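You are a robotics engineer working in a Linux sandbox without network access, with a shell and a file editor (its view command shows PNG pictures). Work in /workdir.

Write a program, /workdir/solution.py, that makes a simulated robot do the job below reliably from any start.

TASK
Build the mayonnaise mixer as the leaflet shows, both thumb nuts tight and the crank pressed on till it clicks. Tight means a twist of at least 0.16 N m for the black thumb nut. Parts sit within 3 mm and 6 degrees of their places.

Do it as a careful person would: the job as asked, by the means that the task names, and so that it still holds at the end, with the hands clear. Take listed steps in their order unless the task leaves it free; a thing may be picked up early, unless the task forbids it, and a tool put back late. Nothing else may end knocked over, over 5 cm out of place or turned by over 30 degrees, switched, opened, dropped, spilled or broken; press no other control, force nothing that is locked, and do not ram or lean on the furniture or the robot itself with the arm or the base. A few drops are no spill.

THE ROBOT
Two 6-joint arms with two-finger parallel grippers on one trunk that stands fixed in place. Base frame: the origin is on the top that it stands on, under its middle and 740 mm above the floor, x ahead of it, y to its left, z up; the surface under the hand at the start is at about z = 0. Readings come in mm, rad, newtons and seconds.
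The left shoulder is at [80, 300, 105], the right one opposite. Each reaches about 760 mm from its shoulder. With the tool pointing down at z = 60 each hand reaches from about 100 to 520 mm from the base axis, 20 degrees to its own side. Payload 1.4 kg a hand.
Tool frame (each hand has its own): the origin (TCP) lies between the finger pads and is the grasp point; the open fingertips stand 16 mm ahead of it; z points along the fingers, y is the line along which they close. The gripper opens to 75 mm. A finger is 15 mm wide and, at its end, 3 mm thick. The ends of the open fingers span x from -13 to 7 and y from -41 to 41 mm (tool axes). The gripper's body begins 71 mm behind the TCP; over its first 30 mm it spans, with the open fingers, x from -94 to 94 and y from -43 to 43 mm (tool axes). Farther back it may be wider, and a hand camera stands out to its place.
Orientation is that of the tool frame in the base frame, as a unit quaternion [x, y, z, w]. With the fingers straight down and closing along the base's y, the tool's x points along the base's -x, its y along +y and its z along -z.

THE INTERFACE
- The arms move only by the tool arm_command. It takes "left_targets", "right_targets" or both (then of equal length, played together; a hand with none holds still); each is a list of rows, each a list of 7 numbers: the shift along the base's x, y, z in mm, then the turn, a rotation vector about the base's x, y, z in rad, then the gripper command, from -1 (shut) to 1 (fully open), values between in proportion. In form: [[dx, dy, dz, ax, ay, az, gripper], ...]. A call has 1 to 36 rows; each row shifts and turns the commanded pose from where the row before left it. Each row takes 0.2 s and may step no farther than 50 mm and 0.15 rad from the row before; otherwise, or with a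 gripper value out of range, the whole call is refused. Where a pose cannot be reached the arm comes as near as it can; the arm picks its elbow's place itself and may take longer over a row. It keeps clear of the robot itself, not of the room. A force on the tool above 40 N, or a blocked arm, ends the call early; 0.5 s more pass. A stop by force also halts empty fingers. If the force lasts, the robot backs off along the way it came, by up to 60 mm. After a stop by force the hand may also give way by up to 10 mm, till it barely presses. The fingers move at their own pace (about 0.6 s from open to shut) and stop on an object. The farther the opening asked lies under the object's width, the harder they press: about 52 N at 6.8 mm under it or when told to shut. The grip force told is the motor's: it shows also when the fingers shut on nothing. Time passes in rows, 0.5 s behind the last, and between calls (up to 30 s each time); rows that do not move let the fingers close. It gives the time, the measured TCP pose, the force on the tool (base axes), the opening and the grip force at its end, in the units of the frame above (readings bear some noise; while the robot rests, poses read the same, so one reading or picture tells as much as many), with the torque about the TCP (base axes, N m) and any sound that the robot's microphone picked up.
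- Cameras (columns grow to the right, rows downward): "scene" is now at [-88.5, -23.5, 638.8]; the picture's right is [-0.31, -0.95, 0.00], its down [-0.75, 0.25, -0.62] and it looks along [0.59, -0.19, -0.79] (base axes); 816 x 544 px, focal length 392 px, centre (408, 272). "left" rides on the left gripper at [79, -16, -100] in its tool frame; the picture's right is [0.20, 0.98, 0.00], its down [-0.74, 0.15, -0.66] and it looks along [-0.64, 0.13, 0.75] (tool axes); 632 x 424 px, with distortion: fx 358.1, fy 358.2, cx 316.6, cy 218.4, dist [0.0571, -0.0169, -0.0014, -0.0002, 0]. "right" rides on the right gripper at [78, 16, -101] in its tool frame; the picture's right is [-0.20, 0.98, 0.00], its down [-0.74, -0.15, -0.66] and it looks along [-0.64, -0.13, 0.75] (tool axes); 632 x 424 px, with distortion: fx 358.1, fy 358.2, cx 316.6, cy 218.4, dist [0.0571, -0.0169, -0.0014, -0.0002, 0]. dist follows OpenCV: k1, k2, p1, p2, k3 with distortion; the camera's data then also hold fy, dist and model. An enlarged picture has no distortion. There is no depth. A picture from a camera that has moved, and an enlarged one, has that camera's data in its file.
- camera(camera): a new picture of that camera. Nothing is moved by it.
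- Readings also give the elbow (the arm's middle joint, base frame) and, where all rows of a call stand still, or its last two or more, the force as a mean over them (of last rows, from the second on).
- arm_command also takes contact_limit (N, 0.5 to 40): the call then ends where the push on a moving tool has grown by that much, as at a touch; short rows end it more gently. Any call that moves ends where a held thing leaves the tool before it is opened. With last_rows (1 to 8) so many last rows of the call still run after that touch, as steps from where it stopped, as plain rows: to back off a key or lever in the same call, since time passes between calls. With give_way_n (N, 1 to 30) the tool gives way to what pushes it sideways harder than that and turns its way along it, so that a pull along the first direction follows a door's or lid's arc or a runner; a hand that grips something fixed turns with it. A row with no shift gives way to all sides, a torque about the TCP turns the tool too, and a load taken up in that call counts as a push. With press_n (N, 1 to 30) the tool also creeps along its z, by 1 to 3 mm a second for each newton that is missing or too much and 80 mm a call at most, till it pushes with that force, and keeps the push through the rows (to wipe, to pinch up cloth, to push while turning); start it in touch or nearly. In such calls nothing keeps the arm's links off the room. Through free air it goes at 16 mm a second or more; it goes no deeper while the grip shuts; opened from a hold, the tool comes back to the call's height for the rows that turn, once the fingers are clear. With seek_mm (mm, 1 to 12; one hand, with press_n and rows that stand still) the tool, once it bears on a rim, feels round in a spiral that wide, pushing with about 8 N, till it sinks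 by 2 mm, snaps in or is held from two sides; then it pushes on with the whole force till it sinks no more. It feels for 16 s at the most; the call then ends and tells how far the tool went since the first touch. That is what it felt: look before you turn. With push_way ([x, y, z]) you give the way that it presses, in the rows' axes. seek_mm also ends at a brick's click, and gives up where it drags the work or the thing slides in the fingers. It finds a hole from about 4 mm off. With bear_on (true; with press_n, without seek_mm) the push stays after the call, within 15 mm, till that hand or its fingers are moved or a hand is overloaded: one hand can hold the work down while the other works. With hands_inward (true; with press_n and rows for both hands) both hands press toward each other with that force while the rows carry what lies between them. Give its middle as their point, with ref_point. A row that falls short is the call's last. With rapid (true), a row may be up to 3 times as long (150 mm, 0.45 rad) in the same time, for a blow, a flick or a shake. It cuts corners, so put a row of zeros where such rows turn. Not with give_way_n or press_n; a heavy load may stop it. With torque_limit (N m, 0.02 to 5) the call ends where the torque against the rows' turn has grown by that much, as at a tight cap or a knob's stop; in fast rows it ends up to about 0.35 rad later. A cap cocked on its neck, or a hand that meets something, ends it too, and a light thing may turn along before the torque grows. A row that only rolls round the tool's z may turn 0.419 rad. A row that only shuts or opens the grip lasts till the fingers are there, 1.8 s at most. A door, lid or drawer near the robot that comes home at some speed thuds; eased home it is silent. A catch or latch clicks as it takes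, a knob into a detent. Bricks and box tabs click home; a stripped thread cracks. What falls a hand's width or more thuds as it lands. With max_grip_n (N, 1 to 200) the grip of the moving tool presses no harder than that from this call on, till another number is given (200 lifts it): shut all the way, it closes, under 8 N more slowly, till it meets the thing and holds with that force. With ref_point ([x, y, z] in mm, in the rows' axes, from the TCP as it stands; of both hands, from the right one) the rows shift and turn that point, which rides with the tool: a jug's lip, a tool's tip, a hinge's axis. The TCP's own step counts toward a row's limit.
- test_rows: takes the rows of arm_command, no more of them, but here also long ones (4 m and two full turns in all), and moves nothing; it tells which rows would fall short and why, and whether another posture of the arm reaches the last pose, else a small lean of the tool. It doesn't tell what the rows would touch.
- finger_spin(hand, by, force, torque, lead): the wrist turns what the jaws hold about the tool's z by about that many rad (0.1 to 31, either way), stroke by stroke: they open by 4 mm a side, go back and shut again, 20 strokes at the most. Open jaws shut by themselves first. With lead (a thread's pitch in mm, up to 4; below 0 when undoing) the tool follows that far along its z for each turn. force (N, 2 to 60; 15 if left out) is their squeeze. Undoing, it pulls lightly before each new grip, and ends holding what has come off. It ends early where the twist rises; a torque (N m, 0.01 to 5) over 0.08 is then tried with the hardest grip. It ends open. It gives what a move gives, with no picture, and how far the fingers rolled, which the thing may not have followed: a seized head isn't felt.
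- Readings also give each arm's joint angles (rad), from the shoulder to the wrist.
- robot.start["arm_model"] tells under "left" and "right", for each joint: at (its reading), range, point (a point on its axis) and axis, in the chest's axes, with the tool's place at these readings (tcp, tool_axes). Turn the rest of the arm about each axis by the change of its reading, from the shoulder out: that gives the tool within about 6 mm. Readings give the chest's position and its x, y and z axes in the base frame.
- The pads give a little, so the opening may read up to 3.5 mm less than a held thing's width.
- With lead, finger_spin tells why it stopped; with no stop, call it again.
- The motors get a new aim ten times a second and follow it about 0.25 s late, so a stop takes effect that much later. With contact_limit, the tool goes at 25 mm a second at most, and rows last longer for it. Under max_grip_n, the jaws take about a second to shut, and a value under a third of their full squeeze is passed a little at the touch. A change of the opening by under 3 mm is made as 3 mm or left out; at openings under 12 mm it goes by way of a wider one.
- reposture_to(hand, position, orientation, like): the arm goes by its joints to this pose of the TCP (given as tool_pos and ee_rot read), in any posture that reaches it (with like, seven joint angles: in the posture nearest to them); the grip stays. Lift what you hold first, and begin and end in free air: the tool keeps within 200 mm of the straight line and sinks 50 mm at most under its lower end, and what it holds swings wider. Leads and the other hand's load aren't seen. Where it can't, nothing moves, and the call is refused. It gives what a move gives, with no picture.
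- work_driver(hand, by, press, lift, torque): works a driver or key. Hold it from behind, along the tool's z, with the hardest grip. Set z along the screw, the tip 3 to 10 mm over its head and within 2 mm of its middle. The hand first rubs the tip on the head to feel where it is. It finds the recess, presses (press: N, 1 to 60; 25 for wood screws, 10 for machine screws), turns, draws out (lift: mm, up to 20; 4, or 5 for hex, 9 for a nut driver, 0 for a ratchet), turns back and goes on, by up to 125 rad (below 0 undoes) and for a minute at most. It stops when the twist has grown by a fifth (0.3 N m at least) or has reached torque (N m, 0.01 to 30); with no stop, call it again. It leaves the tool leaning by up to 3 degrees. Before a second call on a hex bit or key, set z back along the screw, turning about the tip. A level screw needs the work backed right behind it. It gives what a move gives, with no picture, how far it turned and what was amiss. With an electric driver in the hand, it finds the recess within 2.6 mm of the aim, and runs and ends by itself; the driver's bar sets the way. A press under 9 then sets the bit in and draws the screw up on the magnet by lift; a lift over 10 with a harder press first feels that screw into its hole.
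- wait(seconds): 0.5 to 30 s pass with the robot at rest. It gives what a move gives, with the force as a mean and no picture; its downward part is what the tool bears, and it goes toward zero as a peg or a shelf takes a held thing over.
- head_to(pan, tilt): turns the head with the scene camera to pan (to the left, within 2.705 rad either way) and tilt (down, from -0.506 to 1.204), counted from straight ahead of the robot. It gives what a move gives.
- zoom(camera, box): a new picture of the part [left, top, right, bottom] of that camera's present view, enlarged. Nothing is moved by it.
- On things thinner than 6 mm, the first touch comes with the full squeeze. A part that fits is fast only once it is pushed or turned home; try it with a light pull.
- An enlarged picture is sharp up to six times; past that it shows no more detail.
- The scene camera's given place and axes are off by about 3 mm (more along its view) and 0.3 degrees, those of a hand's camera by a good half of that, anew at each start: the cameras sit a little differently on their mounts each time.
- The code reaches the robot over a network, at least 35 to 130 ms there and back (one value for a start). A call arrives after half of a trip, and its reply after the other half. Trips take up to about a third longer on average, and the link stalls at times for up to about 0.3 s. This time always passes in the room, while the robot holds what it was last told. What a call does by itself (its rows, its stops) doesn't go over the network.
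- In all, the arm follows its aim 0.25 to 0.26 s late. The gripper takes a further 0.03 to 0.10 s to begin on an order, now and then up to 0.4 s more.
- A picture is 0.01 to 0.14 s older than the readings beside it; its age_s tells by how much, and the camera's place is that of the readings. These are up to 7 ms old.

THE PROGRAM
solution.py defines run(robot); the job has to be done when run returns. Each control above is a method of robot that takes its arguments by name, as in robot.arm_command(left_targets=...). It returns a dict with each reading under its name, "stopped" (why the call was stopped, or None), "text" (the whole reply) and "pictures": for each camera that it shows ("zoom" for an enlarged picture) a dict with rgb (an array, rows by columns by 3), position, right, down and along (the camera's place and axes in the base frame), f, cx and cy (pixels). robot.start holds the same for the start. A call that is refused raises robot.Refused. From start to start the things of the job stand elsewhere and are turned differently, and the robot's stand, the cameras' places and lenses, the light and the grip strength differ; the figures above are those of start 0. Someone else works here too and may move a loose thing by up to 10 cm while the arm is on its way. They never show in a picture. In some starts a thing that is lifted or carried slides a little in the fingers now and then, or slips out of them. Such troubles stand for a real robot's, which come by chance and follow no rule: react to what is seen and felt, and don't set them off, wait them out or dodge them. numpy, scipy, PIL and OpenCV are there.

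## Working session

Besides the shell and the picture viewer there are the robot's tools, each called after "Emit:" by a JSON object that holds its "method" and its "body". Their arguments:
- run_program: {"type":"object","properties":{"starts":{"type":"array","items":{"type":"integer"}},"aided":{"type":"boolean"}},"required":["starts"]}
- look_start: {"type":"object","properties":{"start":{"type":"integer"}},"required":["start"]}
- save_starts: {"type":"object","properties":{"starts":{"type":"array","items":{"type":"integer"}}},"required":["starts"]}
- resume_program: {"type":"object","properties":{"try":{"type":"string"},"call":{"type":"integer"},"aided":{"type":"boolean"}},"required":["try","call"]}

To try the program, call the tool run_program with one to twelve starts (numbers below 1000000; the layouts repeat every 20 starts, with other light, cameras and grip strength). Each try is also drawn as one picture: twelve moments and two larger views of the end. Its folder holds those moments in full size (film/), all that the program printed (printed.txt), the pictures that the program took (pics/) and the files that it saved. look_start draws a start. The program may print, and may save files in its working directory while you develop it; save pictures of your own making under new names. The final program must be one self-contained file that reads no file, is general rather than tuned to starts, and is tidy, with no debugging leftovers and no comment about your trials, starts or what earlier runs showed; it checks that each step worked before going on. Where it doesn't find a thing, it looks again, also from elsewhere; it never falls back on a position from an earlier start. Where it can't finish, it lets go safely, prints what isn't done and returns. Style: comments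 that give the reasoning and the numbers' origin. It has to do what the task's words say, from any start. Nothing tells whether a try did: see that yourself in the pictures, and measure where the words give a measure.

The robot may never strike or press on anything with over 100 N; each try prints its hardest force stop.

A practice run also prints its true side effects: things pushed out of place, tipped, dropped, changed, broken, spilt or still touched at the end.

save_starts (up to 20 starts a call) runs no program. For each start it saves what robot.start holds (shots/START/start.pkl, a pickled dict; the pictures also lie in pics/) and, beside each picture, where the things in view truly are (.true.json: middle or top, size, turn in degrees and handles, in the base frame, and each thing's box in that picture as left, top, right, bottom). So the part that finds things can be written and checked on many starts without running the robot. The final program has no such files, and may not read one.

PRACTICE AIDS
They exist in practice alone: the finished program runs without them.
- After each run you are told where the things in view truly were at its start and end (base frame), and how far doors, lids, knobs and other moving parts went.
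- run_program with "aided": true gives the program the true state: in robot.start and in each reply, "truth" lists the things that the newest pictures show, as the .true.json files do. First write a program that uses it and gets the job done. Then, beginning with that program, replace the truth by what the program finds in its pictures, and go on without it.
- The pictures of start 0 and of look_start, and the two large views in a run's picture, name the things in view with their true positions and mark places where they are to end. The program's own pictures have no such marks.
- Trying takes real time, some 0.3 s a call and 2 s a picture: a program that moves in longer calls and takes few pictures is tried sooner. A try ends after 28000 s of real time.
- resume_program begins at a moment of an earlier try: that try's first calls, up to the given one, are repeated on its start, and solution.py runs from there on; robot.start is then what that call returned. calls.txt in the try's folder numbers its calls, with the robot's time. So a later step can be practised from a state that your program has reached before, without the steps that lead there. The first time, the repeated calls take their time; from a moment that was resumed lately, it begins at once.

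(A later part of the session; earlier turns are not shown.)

Emit:
{"method": "run_program", "body": {"starts": [200,201,202,203,204,205,206,207,208,209,210,211]}}

```text
start 200: the program ran to its end; ended at 1635 s after 944 calls; force stops 0; side effects: none; picture: runs/032_start200/film.png
truly, at the start (base frame, mm): mixer jar middle [424.0, -22.0, 65.0], turned 27.0 degrees; mixer bridge middle [499.0, -245.0, 26.0], turned -90.0 degrees; wire beater middle [290.0, 40.0, 76.0], turned -90.0 degrees; small gear middle [285.0, -541.0, 19.0], turned -51.0 degrees; wire beater middle [368.0, 41.0, 29.0], turned -43.0 degrees; small gear middle [180.0, -378.0, 7.0], turned -60.0 degrees; large gear middle [396.0, -432.0, 41.0], turned 38.0 degrees; gear strap middle [425.0, -245.0, 23.0], turned -90.0 degrees; oil funnel middle [384.0, -549.0, 49.0], turned 66.0 degrees; drip pin middle [500.0, -480.0, 50.0], turned -90.0 degrees; black thumb nut middle [277.0, -605.0, 13.0], turned 117.0 degrees; black thumb nut middle [447.0, -517.0, 20.0], turned -174.0 degrees; mixer crank middle [517.0, -407.0, 23.0], turned 12.0 degrees; red napkin middle [481.0, 226.0, 18.0], its own corners [[499.0, 219.0, 8.0], [533.0, 145.0, 10.0], [459.0, 111.0, 1.0], [379.0, 328.0, 1.0]], 33% lying open; blue peg tin middle [270.0, 290.0, 15.0], turned -90.0 degrees; clothes peg middle [260.0, 195.0, 6.0], turned -90.0 degrees
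truly, at the end (base frame, mm): mixer jar middle [305.0, -236.0, 79.0], turned 6.0 degrees; mixer bridge middle [295.0, -255.0, 154.0], turned -90.0 degrees; wire beater middle [306.0, -217.0, 104.0], turned -135.0 degrees; small gear middle [306.0, -253.0, 159.0], turned 13.0 degrees; wire beater middle [305.0, -253.0, 104.0], turned -161.0 degrees; small gear middle [307.0, -217.0, 159.0], turned 28.0 degrees; large gear middle [306.0, -303.0, 180.0], turned 34.0 degrees; gear strap middle [306.0, -255.0, 171.0], turned -90.0 degrees; oil funnel middle [268.0, -235.0, 178.0], turned 125.0 degrees; drip pin middle [267.0, -234.0, 203.0], turned -61.0 degrees; black thumb nut middle [305.0, -350.0, 182.0], turned -35.0 degrees; black thumb nut middle [305.0, -160.0, 182.0], turned 83.0 degrees; mixer crank middle [306.0, -322.0, 215.0], turned -90.0 degrees; red napkin middle [481.0, 226.0, 18.0], its own corners [[499.0, 219.0, 8.0], [533.0, 145.0, 10.0], [459.0, 111.0, 1.0], [379.0, 328.0, 1.0]], 33% lying open; blue peg tin middle [270.0, 290.0, 15.0], turned -90.0 degrees; clothes peg middle [260.0, 195.0, 6.0], turned -90.0 degrees
bridge: the fingers didn't close on the bridge as they should
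The left thumb nut took a twist of 0.29 N m.
The right thumb nut took a twist of 0.41 N m.
The mixer is built.

start 201: the program ran to its end; ended at 1421 s after 849 calls; force stops 0; side effects: none; picture: runs/032_start201/film.png
truly, at the start (base frame, mm): mixer jar middle [530.0, 31.0, 65.0], turned 97.0 degrees; mixer bridge middle [499.0, -245.0, 26.0], turned -90.0 degrees; wire beater middle [369.0, 5.0, 76.0], turned 94.0 degrees; small gear middle [270.0, -415.0, 19.0], turned -90.0 degrees; wire beater middle [412.0, -95.0, 76.0], turned 10.0 degrees; small gear middle [208.0, -450.0, 13.0], turned 110.0 degrees; large gear middle [350.0, -440.0, 41.0], turned -90.0 degrees; gear strap middle [425.0, -245.0, 23.0], turned -90.0 degrees; oil funnel middle [446.0, -522.0, 49.0], turned 116.0 degrees; drip pin middle [500.0, -480.0, 50.0], turned -90.0 degrees; black thumb nut middle [264.0, -528.0, 20.0], turned -54.0 degrees; black thumb nut middle [330.0, -520.0, 20.0], turned -103.0 degrees; mixer crank middle [435.0, -423.0, 23.0], turned 157.0 degrees; red napkin middle [481.0, 226.0, 18.0], its own corners [[499.0, 219.0, 8.0], [533.0, 145.0, 10.0], [459.0, 111.0, 1.0], [379.0, 328.0, 1.0]], 33% lying open; blue peg tin middle [270.0, 290.0, 15.0], turned -90.0 degrees; clothes peg middle [260.0, 195.0, 6.0], turned -90.0 degrees
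truly, at the end (base frame, mm): mixer jar middle [305.0, -236.0, 79.0], turned 79.0 degrees; mixer bridge middle [294.0, -255.0, 154.0], turned -90.0 degrees; wire beater middle [305.0, -217.0, 104.0], turned 62.0 degrees; small gear middle [306.0, -254.0, 159.0], turned -60.0 degrees; wire beater middle [305.0, -254.0, 104.0], turned 15.0 degrees; small gear middle [305.0, -217.0, 159.0], turned -144.0 degrees; large gear middle [305.0, -303.0, 180.0], turned -62.0 degrees; gear strap middle [306.0, -255.0, 171.0], turned -90.0 degrees; oil funnel middle [267.0, -235.0, 178.0], turned 162.0 degrees; drip pin middle [265.0, -236.0, 203.0], turned -61.0 degrees; black thumb nut middle [305.0, -350.0, 182.0], turned 138.0 degrees; black thumb nut middle [305.0, -160.0, 182.0], turned 132.0 degrees; mixer crank middle [305.0, -321.0, 215.0], turned -91.0 degrees; red napkin middle [481.0, 226.0, 18.0], its own corners [[499.0, 219.0, 8.0], [533.0, 145.0, 10.0], [459.0, 111.0, 1.0], [379.0, 328.0, 1.0]], 33% lying open; blue peg tin middle [270.0, 290.0, 15.0], turned -90.0 degrees; clothes peg middle [260.0, 195.0, 6.0], turned -90.0 degrees
The left thumb nut took a twist of 0.35 N m.
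The right thumb nut took a twist of 0.38 N m.
The mixer is built.

start 202: the program ran to its end; ended at 1568 s after 875 calls; force stops 0; side effects: none; picture: runs/032_start202/film.png
truly, at the start (base frame, mm): mixer jar middle [469.0, 35.0, 65.0], turned -115.0 degrees; mixer bridge middle [499.0, -245.0, 26.0], turned -90.0 degrees; wire beater middle [340.0, 35.0, 76.0], turned -121.0 degrees; small gear middle [325.0, -603.0, 15.0], turned 173.0 degrees; wire beater middle [290.0, -40.0, 76.0], turned -90.0 degrees; small gear middle [198.0, -398.0, 7.0], turned 87.0 degrees; large gear middle [356.0, -462.0, 41.0], turned 8.0 degrees; gear strap middle [425.0, -245.0, 23.0], turned -90.0 degrees; oil funnel middle [446.0, -539.0, 49.0], turned 19.0 degrees; drip pin middle [500.0, -480.0, 50.0], turned -90.0 degrees; black thumb nut middle [277.0, -500.0, 20.0], turned -96.0 degrees; black thumb nut middle [423.0, -398.0, 20.0], turned 106.0 degrees; mixer crank middle [488.0, -416.0, 23.0], turned 53.0 degrees; red napkin middle [481.0, 226.0, 18.0], its own corners [[499.0, 219.0, 8.0], [533.0, 145.0, 10.0], [459.0, 111.0, 1.0], [379.0, 328.0, 1.0]], 33% lying open; blue peg tin middle [270.0, 290.0, 15.0], turned -90.0 degrees; clothes peg middle [260.0, 195.0, 6.0], turned -90.0 degrees
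truly, at the end (base frame, mm): mixer jar middle [306.0, -235.0, 79.0], turned -150.0 degrees; mixer bridge middle [294.0, -255.0, 154.0], turned -90.0 degrees; wire beater middle [305.0, -216.0, 104.0], turned -150.0 degrees; small gear middle [305.0, -255.0, 159.0], turned -117.0 degrees; wire beater middle [305.0, -255.0, 104.0], turned -119.0 degrees; small gear middle [305.0, -216.0, 159.0], turned 172.0 degrees; large gear middle [305.0, -303.0, 180.0], turned 28.0 degrees; gear strap middle [305.0, -254.0, 171.0], turned -90.0 degrees; oil funnel middle [267.0, -236.0, 178.0], turned 65.0 degrees; drip pin middle [268.0, -236.0, 203.0], turned -59.0 degrees; black thumb nut middle [305.0, -350.0, 182.0], turned 100.0 degrees; black thumb nut middle [305.0, -160.0, 182.0], turned -83.0 degrees; mixer crank middle [305.0, -321.0, 215.0], turned -89.0 degrees; red napkin middle [481.0, 226.0, 18.0], its own corners [[499.0, 219.0, 8.0], [533.0, 145.0, 10.0], [459.0, 111.0, 1.0], [379.0, 328.0, 1.0]], 33% lying open; blue peg tin middle [270.0, 290.0, 15.0], turned -90.0 degrees; clothes peg middle [260.0, 195.0, 6.0], turned -90.0 degrees
The left thumb nut took a twist of 0.37 N m.
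The right thumb nut took a twist of 0.33 N m.
The mixer is built.

start 203: the program ran to its end; ended at 1501 s after 875 calls; force stops 0; side effects: none; picture: runs/032_start203/film.png
truly, at the start (base frame, mm): mixer jar middle [424.0, 21.0, 65.0], turned -70.0 degrees; mixer bridge middle [499.0, -245.0, 26.0], turned -90.0 degrees; wire beater middle [290.0, 40.0, 76.0], turned -90.0 degrees; small gear middle [193.0, -406.0, 7.0], turned -84.0 degrees; wire beater middle [485.0, -96.0, 76.0], turned 31.0 degrees; small gear middle [271.0, -445.0, 19.0], turned 40.0 degrees; large gear middle [497.0, -410.0, 41.0], turned 131.0 degrees; gear strap middle [425.0, -245.0, 23.0], turned -90.0 degrees; oil funnel middle [435.0, -518.0, 49.0], turned 32.0 degrees; drip pin middle [500.0, -480.0, 50.0], turned -90.0 degrees; black thumb nut middle [207.0, -458.0, 8.0], turned -129.0 degrees; black thumb nut middle [410.0, -451.0, 20.0], turned 111.0 degrees; mixer crank middle [339.0, -489.0, 23.0], turned -76.0 degrees; red napkin middle [481.0, 226.0, 18.0], its own corners [[499.0, 219.0, 8.0], [533.0, 145.0, 10.0], [459.0, 111.0, 1.0], [379.0, 328.0, 1.0]], 33% lying open; blue peg tin middle [270.0, 290.0, 15.0], turned -90.0 degrees; clothes peg middle [260.0, 195.0, 6.0], turned -90.0 degrees
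truly, at the end (base frame, mm): mixer jar middle [305.0, -236.0, 79.0], turned -105.0 degrees; mixer bridge middle [294.0, -256.0, 154.0], turned -90.0 degrees; wire beater middle [305.0, -254.0, 104.0], turned -137.0 degrees; small gear middle [306.0, -217.0, 159.0], turned 14.0 degrees; wire beater middle [306.0, -217.0, 104.0], turned 30.0 degrees; small gear middle [305.0, -254.0, 159.0], turned 84.0 degrees; large gear middle [305.0, -304.0, 180.0], turned 154.0 degrees; gear strap middle [305.0, -255.0, 171.0], turned -90.0 degrees; oil funnel middle [268.0, -236.0, 178.0], turned 77.0 degrees; drip pin middle [268.0, -236.0, 203.0], turned -45.0 degrees; black thumb nut middle [305.0, -350.0, 182.0], turned 36.0 degrees; black thumb nut middle [305.0, -160.0, 182.0], turned -69.0 degrees; mixer crank middle [304.0, -322.0, 215.0], turned -91.0 degrees; red napkin middle [481.0, 226.0, 18.0], its own corners [[499.0, 219.0, 8.0], [533.0, 145.0, 10.0], [459.0, 111.0, 1.0], [379.0, 328.0, 1.0]], 33% lying open; blue peg tin middle [270.0, 290.0, 15.0], turned -90.0 degrees; clothes peg middle [260.0, 195.0, 6.0], turned -90.0 degrees
The left thumb nut took a twist of 0.30 N m.
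The right thumb nut took a twist of 0.30 N m.
The mixer is built.

start 204: the program ran to its end; ended at 1460 s after 863 calls; force stops 0; side effects: none; picture: runs/032_start204/film.png
truly, at the start (base frame, mm): mixer jar middle [420.0, 11.0, 65.0], turned -144.0 degrees; mixer bridge middle [499.0, -245.0, 26.0], turned -90.0 degrees; wire beater middle [290.0, 40.0, 76.0], turned -90.0 degrees; small gear middle [200.0, -383.0, 7.0], turned -141.0 degrees; wire beater middle [290.0, -40.0, 76.0], turned -90.0 degrees; small gear middle [301.0, -489.0, 19.0], turned -90.0 degrees; large gear middle [364.0, -429.0, 41.0], turned 174.0 degrees; gear strap middle [425.0, -245.0, 23.0], turned -90.0 degrees; oil funnel middle [484.0, -552.0, 49.0], turned 149.0 degrees; drip pin middle [500.0, -480.0, 50.0], turned -90.0 degrees; black thumb nut middle [247.0, -447.0, 20.0], turned 178.0 degrees; black thumb nut middle [400.0, -527.0, 20.0], turned -41.0 degrees; mixer crank middle [477.0, -416.0, 23.0], turned -140.0 degrees; red napkin middle [481.0, 226.0, 18.0], its own corners [[499.0, 219.0, 8.0], [533.0, 145.0, 10.0], [459.0, 111.0, 1.0], [379.0, 328.0, 1.0]], 33% lying open; blue peg tin middle [270.0, 290.0, 15.0], turned -90.0 degrees; clothes peg middle [260.0, 195.0, 6.0], turned -90.0 degrees
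truly, at the end (base frame, mm): mixer jar middle [305.0, -236.0, 79.0], turned -143.0 degrees; mixer bridge middle [294.0, -255.0, 154.0], turned -90.0 degrees; wire beater middle [305.0, -216.0, 104.0], turned -134.0 degrees; small gear middle [305.0, -216.0, 159.0], turned -58.0 degrees; wire beater middle [306.0, -255.0, 104.0], turned -119.0 degrees; small gear middle [305.0, -255.0, 159.0], turned -30.0 degrees; large gear middle [305.0, -303.0, 180.0], turned -177.0 degrees; gear strap middle [306.0, -254.0, 171.0], turned -90.0 degrees; oil funnel middle [267.0, -235.0, 178.0], turned -165.0 degrees; drip pin middle [266.0, -235.0, 203.0], turned -60.0 degrees; black thumb nut middle [305.0, -350.0, 182.0], turned 10.0 degrees; black thumb nut middle [305.0, -160.0, 182.0], turned -178.0 degrees; mixer crank middle [305.0, -322.0, 215.0], turned -90.0 degrees; red napkin middle [481.0, 226.0, 18.0], its own corners [[499.0, 219.0, 8.0], [533.0, 145.0, 10.0], [459.0, 111.0, 1.0], [379.0, 328.0, 1.0]], 33% lying open; blue peg tin middle [270.0, 290.0, 15.0], turned -90.0 degrees; clothes peg middle [260.0, 195.0, 6.0], turned -90.0 degrees
The left thumb nut took a twist of 0.29 N m.
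The right thumb nut took a twist of 0.34 N m.
The mixer is built.

start 205: the program ran to its end; ended at 1551 s after 920 calls; force stops 0; side effects: none; picture: runs/032_start205/film.png
truly, at the start (base frame, mm): mixer jar middle [403.0, -22.0, 65.0], turned 23.0 degrees; mixer bridge middle [499.0, -245.0, 26.0], turned -90.0 degrees; wire beater middle [290.0, 40.0, 76.0], turned -90.0 degrees; small gear middle [218.0, -424.0, 16.0], turned 63.0 degrees; wire beater middle [290.0, -40.0, 76.0], turned -90.0 degrees; small gear middle [270.0, -485.0, 19.0], turned -90.0 degrees; large gear middle [341.0, -420.0, 41.0], turned -100.0 degrees; gear strap middle [425.0, -245.0, 23.0], turned -90.0 degrees; oil funnel middle [412.0, -564.0, 49.0], turned -18.0 degrees; drip pin middle [500.0, -480.0, 50.0], turned -90.0 degrees; black thumb nut middle [287.0, -562.0, 20.0], turned -69.0 degrees; black thumb nut middle [335.0, -555.0, 20.0], turned -90.0 degrees; mixer crank middle [444.0, -446.0, 23.0], turned -99.0 degrees; red napkin middle [481.0, 226.0, 18.0], its own corners [[499.0, 219.0, 8.0], [533.0, 145.0, 10.0], [459.0, 111.0, 1.0], [379.0, 328.0, 1.0]], 33% lying open; blue peg tin middle [270.0, 290.0, 15.0], turned -90.0 degrees; clothes peg middle [260.0, 195.0, 6.0], turned -90.0 degrees
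truly, at the end (base frame, mm): mixer jar middle [305.0, -236.0, 79.0], turned 13.0 degrees; mixer bridge middle [294.0, -254.0, 154.0], turned -90.0 degrees; wire beater middle [304.0, -253.0, 104.0], turned -136.0 degrees; small gear middle [304.0, -216.0, 159.0], turned -172.0 degrees; wire beater middle [305.0, -216.0, 104.0], turned -119.0 degrees; small gear middle [305.0, -253.0, 159.0], turned -31.0 degrees; large gear middle [305.0, -302.0, 180.0], turned -116.0 degrees; gear strap middle [306.0, -254.0, 171.0], turned -90.0 degrees; oil funnel middle [267.0, -234.0, 178.0], turned 28.0 degrees; drip pin middle [266.0, -235.0, 203.0], turned -60.0 degrees; black thumb nut middle [305.0, -350.0, 182.0], turned 109.0 degrees; black thumb nut middle [305.0, -160.0, 182.0], turned 128.0 degrees; mixer crank middle [304.0, -321.0, 215.0], turned -91.0 degrees; red napkin middle [481.0, 226.0, 18.0], its own corners [[499.0, 219.0, 8.0], [533.0, 145.0, 10.0], [459.0, 111.0, 1.0], [379.0, 328.0, 1.0]], 33% lying open; blue peg tin middle [270.0, 290.0, 15.0], turned -90.0 degrees; clothes peg middle [260.0, 195.0, 6.0], turned -90.0 degrees
The left thumb nut took a twist of 0.41 N m.
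The right thumb nut took a twist of 0.29 N m.
The mixer is built.

start 206: the program ran to its end; ended at 1608 s after 930 calls; force stops 0; side effects: none; picture: runs/032_start206/film.png
truly, at the start (base frame, mm): mixer jar middle [488.0, -14.0, 65.0], turned -169.0 degrees; mixer bridge middle [499.0, -245.0, 26.0], turned -90.0 degrees; wire beater middle [354.0, 15.0, 76.0], turned 109.0 degrees; small gear middle [205.0, -452.0, 7.0], turned 169.0 degrees; wire beater middle [290.0, -40.0, 76.0], turned -90.0 degrees; small gear middle [306.0, -602.0, 16.0], turned -168.0 degrees; large gear middle [350.0, -440.0, 41.0], turned -90.0 degrees; gear strap middle [425.0, -245.0, 23.0], turned -90.0 degrees; oil funnel middle [532.0, -561.0, 49.0], turned -63.0 degrees; drip pin middle [500.0, -480.0, 50.0], turned -90.0 degrees; black thumb nut middle [321.0, -503.0, 20.0], turned 75.0 degrees; black thumb nut middle [384.0, -513.0, 20.0], turned 172.0 degrees; mixer crank middle [493.0, -380.0, 23.0], turned -161.0 degrees; red napkin middle [481.0, 226.0, 18.0], its own corners [[499.0, 219.0, 8.0], [533.0, 145.0, 10.0], [459.0, 111.0, 1.0], [379.0, 328.0, 1.0]], 33% lying open; blue peg tin middle [270.0, 290.0, 15.0], turned -90.0 degrees; clothes peg middle [260.0, 195.0, 6.0], turned -90.0 degrees
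truly, at the end (base frame, mm): mixer jar middle [305.0, -235.0, 79.0], turned 150.0 degrees; mixer bridge middle [295.0, -255.0, 154.0], turned -90.0 degrees; wire beater middle [306.0, -216.0, 104.0], turned 72.0 degrees; small gear middle [307.0, -216.0, 159.0], turned -116.0 degrees; wire beater middle [305.0, -254.0, 104.0], turned -118.0 degrees; small gear middle [306.0, -253.0, 159.0], turned -73.0 degrees; large gear middle [306.0, -303.0, 180.0], turned -58.0 degrees; gear strap middle [306.0, -255.0, 171.0], turned -90.0 degrees; oil funnel middle [268.0, -235.0, 178.0], turned -17.0 degrees; drip pin middle [268.0, -234.0, 203.0], turned -62.0 degrees; black thumb nut middle [305.0, -350.0, 182.0], turned -111.0 degrees; black thumb nut middle [305.0, -160.0, 182.0], turned 33.0 degrees; mixer crank middle [306.0, -321.0, 215.0], turned -90.0 degrees; red napkin middle [481.0, 226.0, 18.0], its own corners [[499.0, 219.0, 8.0], [533.0, 145.0, 10.0], [459.0, 111.0, 1.0], [379.0, 328.0, 1.0]], 33% lying open; blue peg tin middle [270.0, 290.0, 15.0], turned -90.0 degrees; clothes peg middle [260.0, 195.0, 6.0], turned -90.0 degrees
jar: the right arm was stopped: stopped in row 12 (right hand): the held thing left the tool; the commanded pose is now the measured one
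right small gear: the fingers didn't close on the right small gear as they should
The left thumb nut took a twist of 0.30 N m.
The right thumb nut took a twist of 0.33 N m.
crank: the right arm was stopped: stopped in row 23 (right hand): the held thing left the tool; the commanded pose is now the measured one
The mixer is built.

start 207: the program ran to its end; ended at 1522 s after 907 calls; force stops 0; side effects: none; picture: runs/032_start207/film.png
truly, at the start (base frame, mm): mixer jar middle [455.0, 0.0, 65.0], turned -90.0 degrees; mixer bridge middle [499.0, -245.0, 26.0], turned -90.0 degrees; wire beater middle [351.0, -17.0, 76.0], turned -58.0 degrees; small gear middle [193.0, -459.0, 7.0], turned -34.0 degrees; wire beater middle [351.0, -86.0, 76.0], turned 97.0 degrees; small gear middle [294.0, -558.0, 19.0], turned -122.0 degrees; large gear middle [349.0, -461.0, 41.0], turned -139.0 degrees; gear strap middle [425.0, -245.0, 23.0], turned -90.0 degrees; oil funnel middle [515.0, -540.0, 49.0], turned -179.0 degrees; drip pin middle [500.0, -480.0, 50.0], turned -90.0 degrees; black thumb nut middle [271.0, -434.0, 20.0], turned -70.0 degrees; black thumb nut middle [512.0, -432.0, 20.0], turned 129.0 degrees; mixer crank middle [445.0, -493.0, 23.0], turned 42.0 degrees; red napkin middle [481.0, 226.0, 18.0], its own corners [[499.0, 219.0, 8.0], [533.0, 145.0, 10.0], [459.0, 111.0, 1.0], [379.0, 328.0, 1.0]], 33% lying open; blue peg tin middle [270.0, 290.0, 15.0], turned -90.0 degrees; clothes peg middle [260.0, 195.0, 6.0], turned -90.0 degrees
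truly, at the end (base frame, mm): mixer jar middle [306.0, -236.0, 79.0], turned -99.0 degrees; mixer bridge middle [295.0, -255.0, 154.0], turned -90.0 degrees; wire beater middle [306.0, -254.0, 104.0], turned -87.0 degrees; small gear middle [306.0, -217.0, 159.0], turned 55.0 degrees; wire beater middle [306.0, -217.0, 104.0], turned 103.0 degrees; small gear middle [306.0, -254.0, 159.0], turned -60.0 degrees; large gear middle [305.0, -303.0, 180.0], turned -108.0 degrees; gear strap middle [306.0, -255.0, 171.0], turned -90.0 degrees; oil funnel middle [268.0, -236.0, 178.0], turned -131.0 degrees; drip pin middle [269.0, -236.0, 203.0], turned -59.0 degrees; black thumb nut middle [305.0, -350.0, 182.0], turned 114.0 degrees; black thumb nut middle [305.0, -160.0, 182.0], turned 19.0 degrees; mixer crank middle [305.0, -321.0, 215.0], turned -91.0 degrees; red napkin middle [481.0, 226.0, 18.0], its own corners [[499.0, 219.0, 8.0], [533.0, 145.0, 10.0], [459.0, 111.0, 1.0], [379.0, 328.0, 1.0]], 33% lying open; blue peg tin middle [270.0, 290.0, 15.0], turned -90.0 degrees; clothes peg middle [260.0, 195.0, 6.0], turned -90.0 degrees
The left thumb nut took a twist of 0.37 N m.
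The right thumb nut took a twist of 0.30 N m.
The mixer is built.

start 208: the program ran to its end; ended at 1480 s after 874 calls; force stops 0; side effects: none; picture: runs/032_start208/film.png
truly, at the start (base frame, mm): mixer jar middle [414.0, 45.0, 65.0], turned -177.0 degrees; mixer bridge middle [499.0, -245.0, 26.0], turned -90.0 degrees; wire beater middle [290.0, 40.0, 76.0], turned -90.0 degrees; small gear middle [219.0, -410.0, 16.0], turned 101.0 degrees; wire beater middle [322.0, -29.0, 76.0], turned 30.0 degrees; small gear middle [305.0, -483.0, 19.0], turned -7.0 degrees; large gear middle [378.0, -450.0, 41.0], turned -45.0 degrees; gear strap middle [425.0, -245.0, 23.0], turned -90.0 degrees; oil funnel middle [445.0, -540.0, 49.0], turned 110.0 degrees; drip pin middle [500.0, -480.0, 50.0], turned -90.0 degrees; black thumb nut middle [283.0, -589.0, 20.0], turned 31.0 degrees; black thumb nut middle [377.0, -536.0, 20.0], turned 154.0 degrees; mixer crank middle [494.0, -399.0, 23.0], turned -133.0 degrees; red napkin middle [481.0, 226.0, 18.0], its own corners [[499.0, 219.0, 8.0], [533.0, 145.0, 10.0], [459.0, 111.0, 1.0], [379.0, 328.0, 1.0]], 33% lying open; blue peg tin middle [270.0, 290.0, 15.0], turned -90.0 degrees; clothes peg middle [260.0, 195.0, 6.0], turned -90.0 degrees
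truly, at the end (base frame, mm): mixer jar middle [306.0, -235.0, 79.0], turned 151.0 degrees; mixer bridge middle [295.0, -255.0, 154.0], turned -90.0 degrees; wire beater middle [305.0, -254.0, 104.0], turned -136.0 degrees; small gear middle [306.0, -216.0, 159.0], turned -98.0 degrees; wire beater middle [306.0, -216.0, 104.0], turned 0.0 degrees; small gear middle [305.0, -253.0, 159.0], turned 44.0 degrees; large gear middle [305.0, -303.0, 180.0], turned -35.0 degrees; gear strap middle [306.0, -255.0, 171.0], turned -90.0 degrees; oil funnel middle [268.0, -234.0, 178.0], turned 152.0 degrees; drip pin middle [269.0, -234.0, 203.0], turned -61.0 degrees; black thumb nut middle [305.0, -160.0, 182.0], turned -78.0 degrees; black thumb nut middle [305.0, -350.0, 182.0], turned -31.0 degrees; mixer crank middle [305.0, -321.0, 215.0], turned -90.0 degrees; red napkin middle [481.0, 226.0, 18.0], its own corners [[499.0, 219.0, 8.0], [533.0, 145.0, 10.0], [459.0, 111.0, 1.0], [379.0, 328.0, 1.0]], 33% lying open; blue peg tin middle [270.0, 290.0, 15.0], turned -90.0 degrees; clothes peg middle [260.0, 195.0, 6.0], turned -90.0 degrees
jar: the right arm was stopped: stopped in row 23 (right hand): the held thing left the tool; the commanded pose is now the measured one
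The left thumb nut took a twist of 0.34 N m.
The right thumb nut took a twist of 0.38 N m.
The mixer is built.

start 209: the program ran to its end; ended at 1843 s after 992 calls; force stops 0; side effects: none; picture: runs/032_start209/film.png
truly, at the start (base frame, mm): mixer jar middle [426.0, 17.0, 65.0], turned -178.0 degrees; mixer bridge middle [449.0, -245.0, 26.0], turned -90.0 degrees; wire beater middle [352.0, -98.0, 76.0], turned 11.0 degrees; wire beater middle [276.0, -13.0, 76.0], turned 168.0 degrees; small gear middle [202.0, -473.0, 19.0], turned 102.0 degrees; large gear middle [300.0, -440.0, 41.0], turned -90.0 degrees; gear strap middle [375.0, -245.0, 23.0], turned -90.0 degrees; oil funnel middle [454.0, -394.0, 49.0], turned 174.0 degrees; drip pin middle [450.0, -480.0, 50.0], turned -90.0 degrees; black thumb nut middle [236.0, -555.0, 20.0], turned -126.0 degrees; black thumb nut middle [379.0, -551.0, 20.0], turned 162.0 degrees; mixer crank middle [382.0, -476.0, 23.0], turned 37.0 degrees; red napkin middle [431.0, 226.0, 18.0], its own corners [[449.0, 219.0, 8.0], [483.0, 145.0, 10.0], [409.0, 111.0, 1.0], [329.0, 328.0, 1.0]], 33% lying open; yellow t-shirt middle [291.0, -732.0, 32.0], its own corners (two of the hem, then the upper outer ends) [[295.0, -811.0, 1.0], [287.0, -739.0, 1.0], [389.0, -683.0, 1.0], [214.0, -787.0, 1.0]], the middle of its top edge [313.0, -648.0, 5.0], 21% lying open; blue peg tin middle [220.0, 290.0, 15.0], turned -90.0 degrees; clothes peg middle [210.0, 195.0, 6.0], turned -90.0 degrees
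truly, at the end (base frame, mm): mixer jar middle [256.0, -236.0, 79.0], turned -167.0 degrees; mixer bridge middle [245.0, -255.0, 154.0], turned -90.0 degrees; wire beater middle [256.0, -216.0, 104.0], turned 29.0 degrees; small gear middle [255.0, -254.0, 159.0], turned 3.0 degrees; wire beater middle [255.0, -254.0, 104.0], turned 135.0 degrees; small gear middle [256.0, -217.0, 159.0], turned -158.0 degrees; large gear middle [255.0, -303.0, 180.0], turned -63.0 degrees; gear strap middle [255.0, -255.0, 171.0], turned -90.0 degrees; oil funnel middle [218.0, -235.0, 178.0], turned -124.0 degrees; drip pin middle [218.0, -235.0, 203.0], turned -48.0 degrees; black thumb nut middle [255.0, -350.0, 182.0], turned 67.0 degrees; black thumb nut middle [255.0, -160.0, 182.0], turned 49.0 degrees; mixer crank middle [255.0, -322.0, 215.0], turned -90.0 degrees; red napkin middle [431.0, 226.0, 18.0], its own corners [[449.0, 219.0, 8.0], [483.0, 145.0, 10.0], [409.0, 111.0, 1.0], [329.0, 328.0, 1.0]], 33% lying open; blue peg tin middle [220.0, 290.0, 15.0], turned -90.0 degrees; clothes peg middle [210.0, 195.0, 6.0], turned -90.0 degrees
right small gear: the right small gear isn't where it was
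The left thumb nut took a twist of 0.38 N m.
The right thumb nut took a twist of 0.30 N m.
The mixer is built.

start 210: the program ran to its end; ended at 1392 s after 837 calls; force stops 0; side effects: none; picture: runs/032_start210/film.png
truly, at the start (base frame, mm): mixer jar middle [463.0, 20.0, 65.0], turned 169.0 degrees; mixer bridge middle [499.0, -245.0, 26.0], turned -90.0 degrees; wire beater middle [290.0, 40.0, 76.0], turned -90.0 degrees; small gear middle [185.0, -385.0, 7.0], turned 114.0 degrees; wire beater middle [350.0, -54.0, 76.0], turned 84.0 degrees; small gear middle [204.0, -464.0, 7.0], turned -48.0 degrees; large gear middle [350.0, -440.0, 41.0], turned -90.0 degrees; gear strap middle [425.0, -245.0, 23.0], turned -90.0 degrees; oil funnel middle [468.0, -400.0, 49.0], turned -136.0 degrees; drip pin middle [500.0, -480.0, 50.0], turned -90.0 degrees; black thumb nut middle [270.0, -555.0, 20.0], turned -90.0 degrees; black thumb nut middle [529.0, -554.0, 20.0], turned -36.0 degrees; mixer crank middle [430.0, -539.0, 23.0], turned -106.0 degrees; red napkin middle [481.0, 226.0, 18.0], its own corners [[499.0, 219.0, 8.0], [533.0, 145.0, 10.0], [459.0, 111.0, 1.0], [379.0, 328.0, 1.0]], 33% lying open; blue peg tin middle [270.0, 290.0, 15.0], turned -90.0 degrees; clothes peg middle [260.0, 195.0, 6.0], turned -90.0 degrees
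truly, at the end (base frame, mm): mixer jar middle [306.0, -235.0, 79.0], turned 155.0 degrees; mixer bridge middle [295.0, -255.0, 154.0], turned -90.0 degrees; wire beater middle [306.0, -254.0, 104.0], turned -138.0 degrees; small gear middle [305.0, -217.0, 159.0], turned -160.0 degrees; wire beater middle [305.0, -217.0, 104.0], turned 61.0 degrees; small gear middle [306.0, -255.0, 159.0], turned 27.0 degrees; large gear middle [305.0, -303.0, 180.0], turned -62.0 degrees; gear strap middle [306.0, -255.0, 171.0], turned -90.0 degrees; oil funnel middle [268.0, -235.0, 178.0], turned -137.0 degrees; drip pin middle [268.0, -236.0, 203.0], turned -61.0 degrees; black thumb nut middle [305.0, -350.0, 182.0], turned 83.0 degrees; black thumb nut middle [305.0, -160.0, 182.0], turned 156.0 degrees; mixer crank middle [305.0, -322.0, 215.0], turned -91.0 degrees; red napkin middle [481.0, 226.0, 18.0], its own corners [[499.0, 219.0, 8.0], [533.0, 145.0, 10.0], [459.0, 111.0, 1.0], [379.0, 328.0, 1.0]], 33% lying open; blue peg tin middle [270.0, 290.0, 15.0], turned -90.0 degrees; clothes peg middle [260.0, 195.0, 6.0], turned -90.0 degrees
The left thumb nut took a twist of 0.32 N m.
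The right thumb nut took a twist of 0.31 N m.
The mixer is built.

start 211: the program ran to its end; ended at 1604 s after 957 calls; force stops 0; side effects: none; picture: runs/032_start211/film.png
truly, at the start (base frame, mm): mixer jar middle [417.0, 19.0, 65.0], turned -33.0 degrees; mixer bridge middle [499.0, -245.0, 26.0], turned -90.0 degrees; wire beater middle [290.0, 40.0, 76.0], turned -90.0 degrees; small gear middle [318.0, -601.0, 16.0], turned 47.0 degrees; wire beater middle [471.0, -101.0, 76.0], turned -115.0 degrees; small gear middle [194.0, -407.0, 7.0], turned 60.0 degrees; large gear middle [336.0, -421.0, 41.0], turned 169.0 degrees; gear strap middle [425.0, -245.0, 23.0], turned -90.0 degrees; oil funnel middle [332.0, -518.0, 49.0], turned 11.0 degrees; drip pin middle [500.0, -480.0, 50.0], turned -90.0 degrees; black thumb nut middle [250.0, -563.0, 20.0], turned 17.0 degrees; black thumb nut middle [442.0, -532.0, 20.0], turned 53.0 degrees; mixer crank middle [420.0, -450.0, 23.0], turned 93.0 degrees; red napkin middle [481.0, 226.0, 18.0], its own corners [[499.0, 219.0, 8.0], [533.0, 145.0, 10.0], [459.0, 111.0, 1.0], [379.0, 328.0, 1.0]], 33% lying open; blue peg tin middle [270.0, 290.0, 15.0], turned -90.0 degrees; clothes peg middle [260.0, 195.0, 6.0], turned -90.0 degrees
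truly, at the end (base frame, mm): mixer jar middle [306.0, -235.0, 79.0], turned -70.0 degrees; mixer bridge middle [294.0, -255.0, 154.0], turned -90.0 degrees; wire beater middle [305.0, -216.0, 104.0], turned -135.0 degrees; small gear middle [305.0, -254.0, 159.0], turned 142.0 degrees; wire beater middle [305.0, -254.0, 104.0], turned -109.0 degrees; small gear middle [306.0, -216.0, 159.0], turned 157.0 degrees; large gear middle [305.0, -303.0, 180.0], turned 154.0 degrees; gear strap middle [305.0, -255.0, 171.0], turned -90.0 degrees; oil funnel middle [267.0, -235.0, 178.0], turned 71.0 degrees; drip pin middle [268.0, -235.0, 203.0], turned -60.0 degrees; black thumb nut middle [305.0, -350.0, 182.0], turned -139.0 degrees; black thumb nut middle [305.0, -160.0, 182.0], turned -93.0 degrees; mixer crank middle [305.0, -322.0, 215.0], turned -90.0 degrees; red napkin middle [481.0, 226.0, 18.0], its own corners [[499.0, 219.0, 8.0], [533.0, 145.0, 10.0], [459.0, 111.0, 1.0], [379.0, 328.0, 1.0]], 33% lying open; blue peg tin middle [270.0, 290.0, 15.0], turned -90.0 degrees; clothes peg middle [260.0, 195.0, 6.0], turned -90.0 degrees
The left thumb nut took a twist of 0.40 N m.
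right thumb nut: the stand isn't where it was
right thumb nut: the stand isn't where it was
The right thumb nut took a twist of 0.32 N m.
The mixer is built.
```

View /workdir/runs/032_start211/film.png

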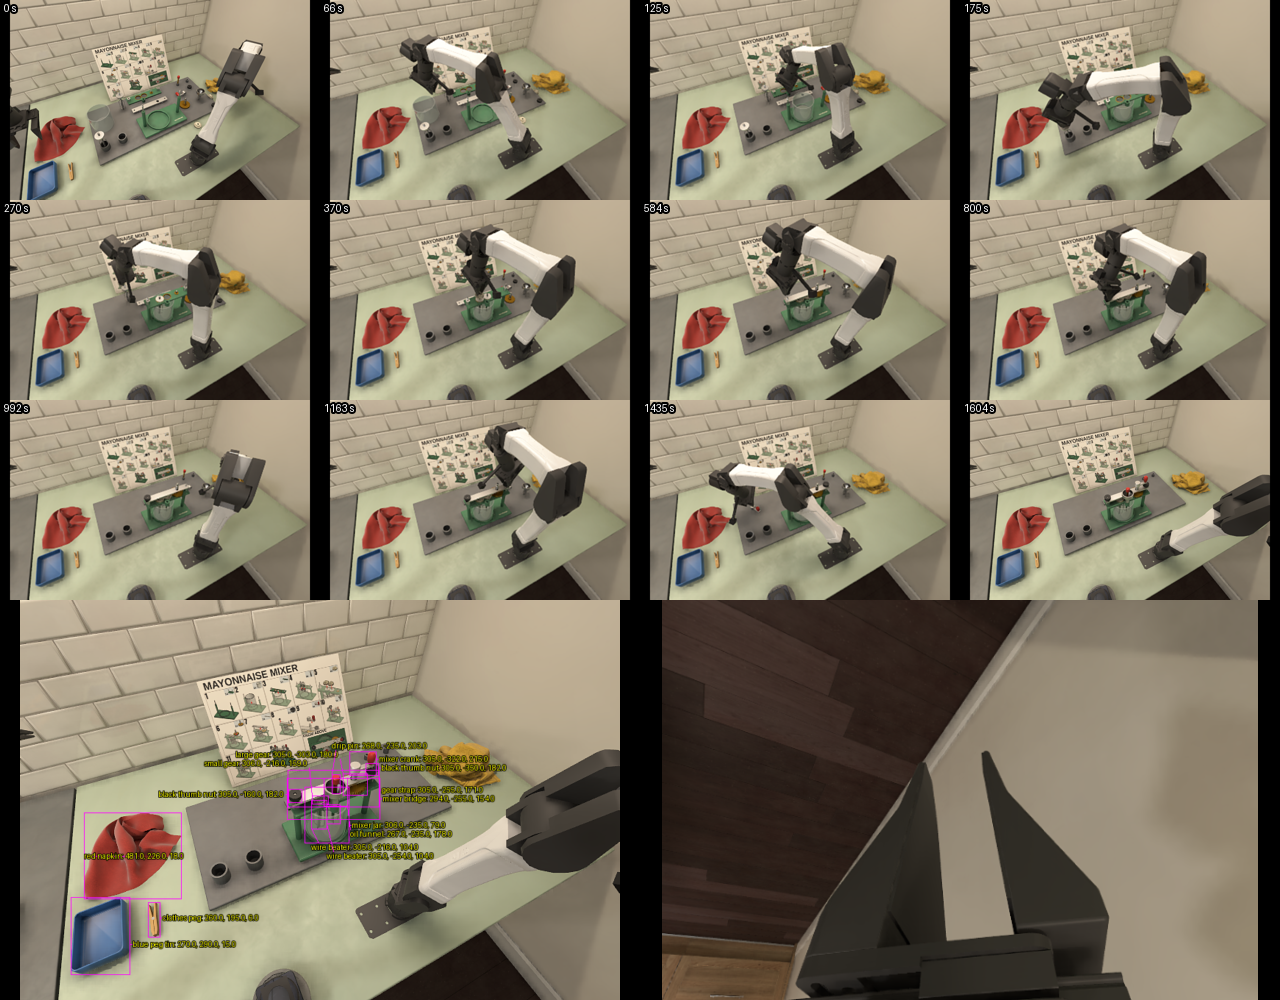

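```bash
cd /workdir/runs/032_start211; ls . film; ls pics | wc -l; ls pics | tail -5; wc calls.txt; head -c 600 calls.txt; grep -c . printed.txt; grep -n -i "click\|snap\|thud\|crack" calls.txt | cut -c1-200 | head
```

```text
.:
calls.txt
film
film.png
pics
printed.txt
solution.py

film:
00_0s.png
01_66s.png
02_125s.png
03_175s.png
04_270s.png
05_370s.png
06_584s.png
07_800s.png
08_992s.png
09_1163s.png
10_1435s.png
11_1604s.png
544
986_right.png
987_zoom.json
987_zoom.png
988_zoom.json
988_zoom.png
  957  3828 21527 calls.txt
1 7.2 s arm_command
2 8.3 s head_to
3 8.3 s camera
4 8.4 s zoom
5 8.5 s zoom
6 8.6 s zoom
7 8.7 s zoom
8 8.8 s zoom
9 8.8 s zoom
10 8.9 s zoom
11 9.0 s zoom
12 9.1 s zoom
13 9.2 s zoom
14 9.3 s zoom
15 9.3 s zoom
16 40.5 s arm_command
17 47.3 s arm_command
18 47.4 s camera
19 55.4 s arm_command
20 57.2 s arm_command
21 57.3 s camera
22 60.1 s arm_command
23 65.8 s arm_command
24 65.8 s camera
25 67.9 s arm_command
26 69.0 s arm_command
27 71.0 s arm_command
28 71.1 s camera
29 73.1 s arm_command
30 74.1 s arm_command
31 76.1 s arm_command
32 77.9 s arm_command
33 77.9 s camera
34 87.3 s arm_co5
```

```bash
cd /workdir/runs; python - <<'EOF'
import glob,cv2,numpy as np,re,json
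rows=[]
tiles=[]
for s in range(200,212):
    fs=sorted(glob.glob(f'032_start{s}/pics/*_zoom.png'),key=lambda f:int(re.search(r'/(\d+)_',f).group(1)))
    ims=[cv2.imread(f) for f in fs[-2:]]
    im=cv2.resize(ims[0],(470,313)); cv2.putText(im,str(s),(5,20),0,.7,(0,255,255),2); tiles.append(im)
cv2.imwrite('/tmp/s.jpg',np.vstack([np.hstack(tiles[i:i+4]) for i in range(0,12,4)]))
EOF
```

```text
(no output)
```

View /tmp/s.jpg

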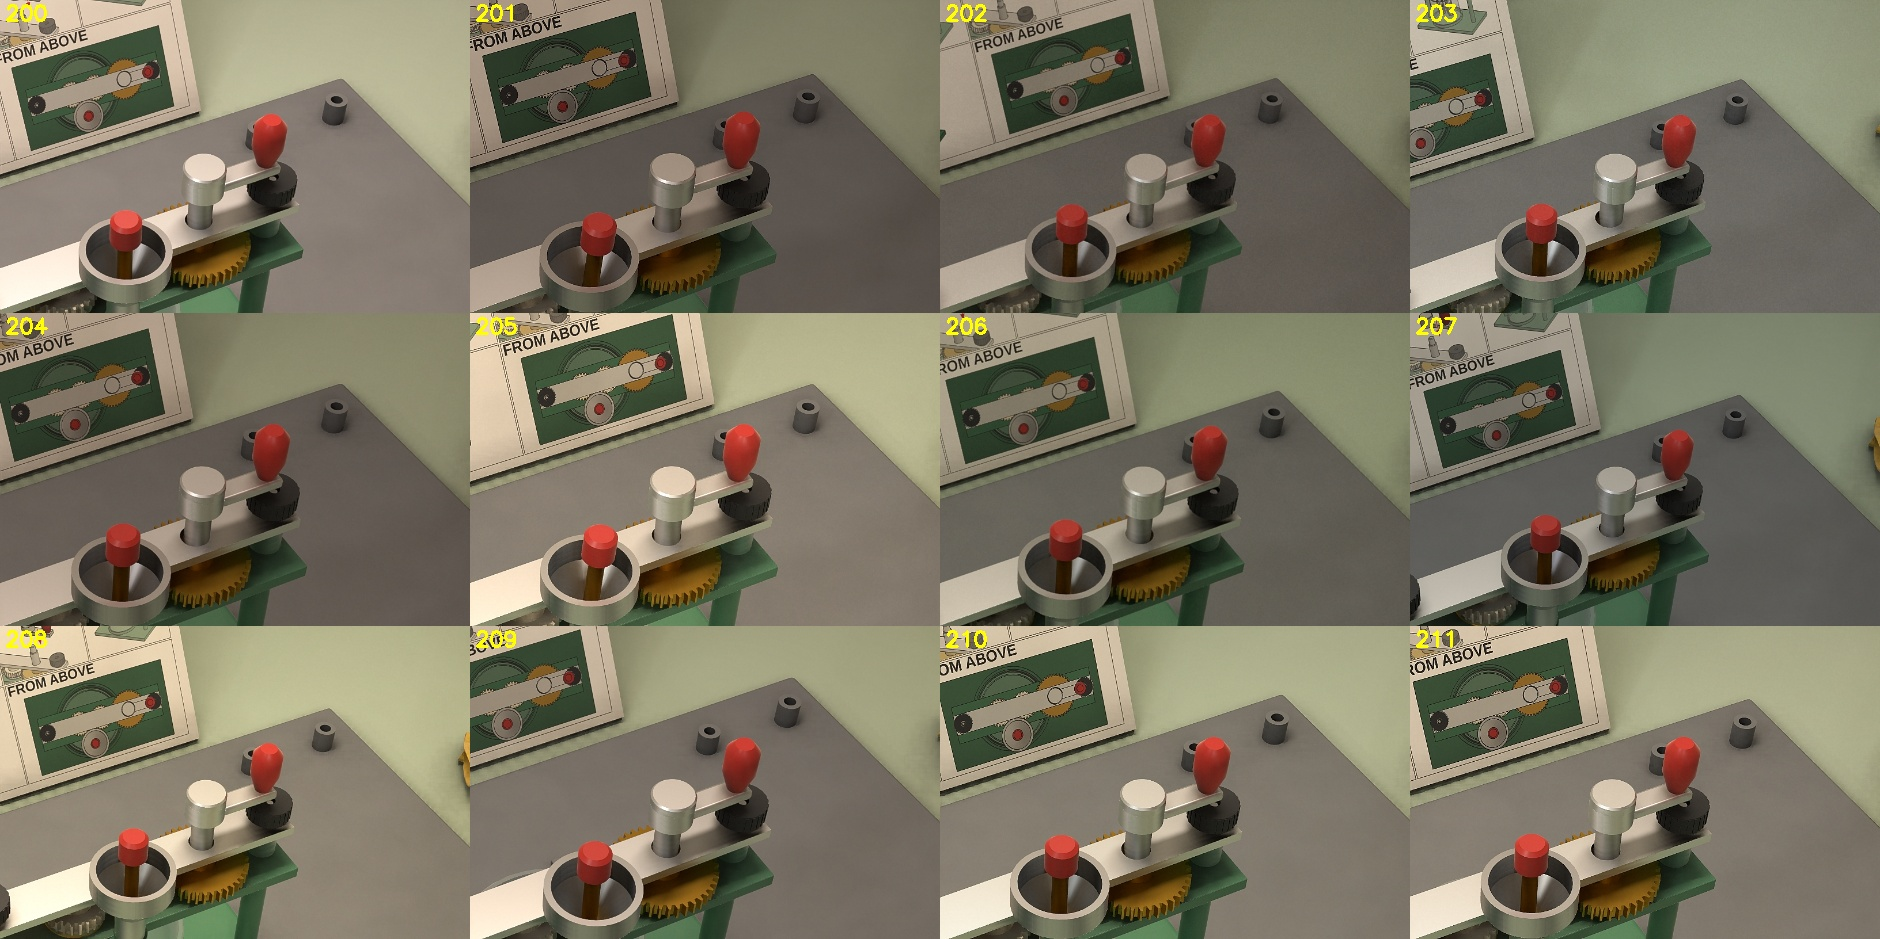

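```bash
cd /workdir/runs/032_start211; awk '$2>860 && $2<1120 {printf "%s:%s:%s ", $1,$2,substr($4,1,3)}' calls.txt; echo; ls pics | grep png | sed 's/.png//' | sort -n | awk -F_ '$1>540 && $1<700' | tr '\n' ' '; cat pics/988_zoom.json | head -c 600
```

```text
528:860.9:arm 529:862.1:arm 530:862.9:rep 531:865.1:arm 532:866.7:arm 533:867.9:arm 534:869.1:arm 535:870.2:arm 536:871.5:arm 537:873.9:arm 538:875.1:arm 539:876.6:arm 540:878.0:arm 541:878.7:rep 542:880.3:arm 543:882.5:arm 544:882.5:cam 545:882.6:zoo 546:882.7:zoo 547:891.8:arm 548:893.0:arm 549:893.0:cam 550:894.3:arm 551:896.1:arm 552:896.1:cam 553:898.0:arm 554:899.2:arm 555:900.1:arm 556:902.1:arm 557:902.2:cam 558:907.9:arm 559:908.0:cam 560:908.1:zoo 561:908.2:zoo 562:912.0:rep 563:912.2:cam 564:918.3:arm 565:918.4:cam 566:919.6:arm 567:920.8:arm 568:920.9:cam 569:922.3:arm 570:923.9:arm 571:924.7:arm 572:925.7:arm 573:927.9:arm 574:933.9:arm 575:933.9:zoo 576:934.0:zoo 577:934.1:zoo 578:934.2:zoo 579:934.2:zoo 580:934.3:zoo 581:934.4:zoo 582:934.5:zoo 583:934.6:zoo 584:934.7:zoo 585:934.8:zoo 586:934.8:zoo 587:941.5:arm 588:942.3:arm 589:942.3:cam 590:944.3:arm 591:944.4:cam 592:946.3:arm 593:947.3:arm 594:949.3:arm 595:949.4:cam 596:955.2:arm 597:955.3:cam 598:955.4:zoo 599:955.5:zoo 600:959.3:rep 601:959.4:cam 602:965.2:arm 603:965.3:cam 604:966.6:arm 605:967.7:arm 606:967.8:cam 607:969.5:arm 608:970.6:arm 609:971.8:arm 610:973.0:arm 611:974.4:arm 612:975.2:arm 613:976.1:arm 614:978.3:arm 615:984.3:arm 616:984.4:zoo 617:984.5:zoo 618:984.6:zoo 619:984.6:zoo 620:984.7:zoo 621:984.8:zoo 622:984.9:zoo 623:985.0:zoo 624:985.0:zoo 625:985.1:zoo 626:985.2:zoo 627:985.3:zoo 628:992.5:arm 629:993.8:arm 630:993.8:cam 631:995.7:arm 632:995.8:cam 633:997.1:arm 634:998.9:arm 635:999.8:arm 636:1001.8:arm 637:1003.2:arm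 638:1003.3:cam 639:1008.8:arm 640:1008.9:cam 641:1009.0:zoo 642:1009.1:zoo 643:1013.7:arm 644:1013.8:cam 645:1013.9:zoo 646:1014.0:zoo 647:1017.1:arm 648:1018.3:arm 649:1019.7:arm 650:1021.1:arm 651:1022.5:arm 652:1024.1:arm 653:1024.8:arm 654:1025.8:arm 655:1028.0:arm 656:1028.1:cam 657:1028.2:zoo 658:1028.2:zoo 659:1031.3:arm 660:1032.1:arm 661:1032.1:cam 662:1034.7:arm 663:1037.5:arm 664:1038.7:arm 665:1046.1:arm 666:1047.4:arm 667:1048.1:rep 668:1052.5:arm 669:1054.1:arm 670:1061.1:arm 671:1062.4:arm 672:1063.2:rep 673:1067.5:arm 674:1068.7:arm 675:1076.1:arm 676:1077.4:arm 677:1078.2:rep 678:1082.5:arm 679:1083.7:arm 680:1089.9:arm 681:1091.2:arm 682:1092.0:rep 683:1096.3:arm 684:1097.5:arm 685:1103.7:arm 686:1104.5:arm 687:1105.2:rep 688:1105.3:cam 689:1110.1:arm 690:1111.2:arm 691:1118.2:arm 692:1119.0:arm 693:1119.8:rep 
562_right 592_right 593_zoom 594_zoom 598_right 601_right 606_right 608_right 609_zoom 610_zoom 612_right 614_right 617_right 624_zoom 625_zoom 626_zoom 627_zoom 628_zoom 629_zoom 630_zoom 631_zoom 632_zoom 633_zoom 634_zoom 635_zoom 639_right 641_right 645_right 647_right 648_zoom 649_zoom 651_right 653_right 656_right 666_zoom 667_zoom 668_zoom 669_zoom 670_zoom 671_zoom 672_zoom 673_zoom 674_zoom 675_zoom 676_zoom 677_zoom 681_right 683_right 689_right 691_right 692_zoom 693_zoom 695_right 696_zoom 697_zoom {"position": [443.6, 352.5, 365.5], "right": [0.7287, 0.0088, 0.6847], "down": [-0.6828, 0.0858, 0.7256], "along": [-0.0523, -0.9963, 0.0685], "f": 1966.9, "cx": 1068.3, "cy": 299.9, "age_s": 0.024}
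```

```bash
cd /workdir/runs/032_start211; python - <<'EOF'
import cv2,numpy as np
names=['608_right','609_zoom','610_zoom','647_right','648_zoom','649_zoom','691_right','692_zoom','693_zoom']
t=[]
for n in names:
    im=cv2.resize(cv2.imread(f'pics/{n}.png'),(620,415)); cv2.putText(im,n,(5,20),0,.7,(0,255,255),2); t.append(im)
cv2.imwrite('/tmp/s.jpg',np.vstack([np.hstack(t[i:i+3]) for i in range(0,9,3)]))
EOF
```

```text
(no output)
```

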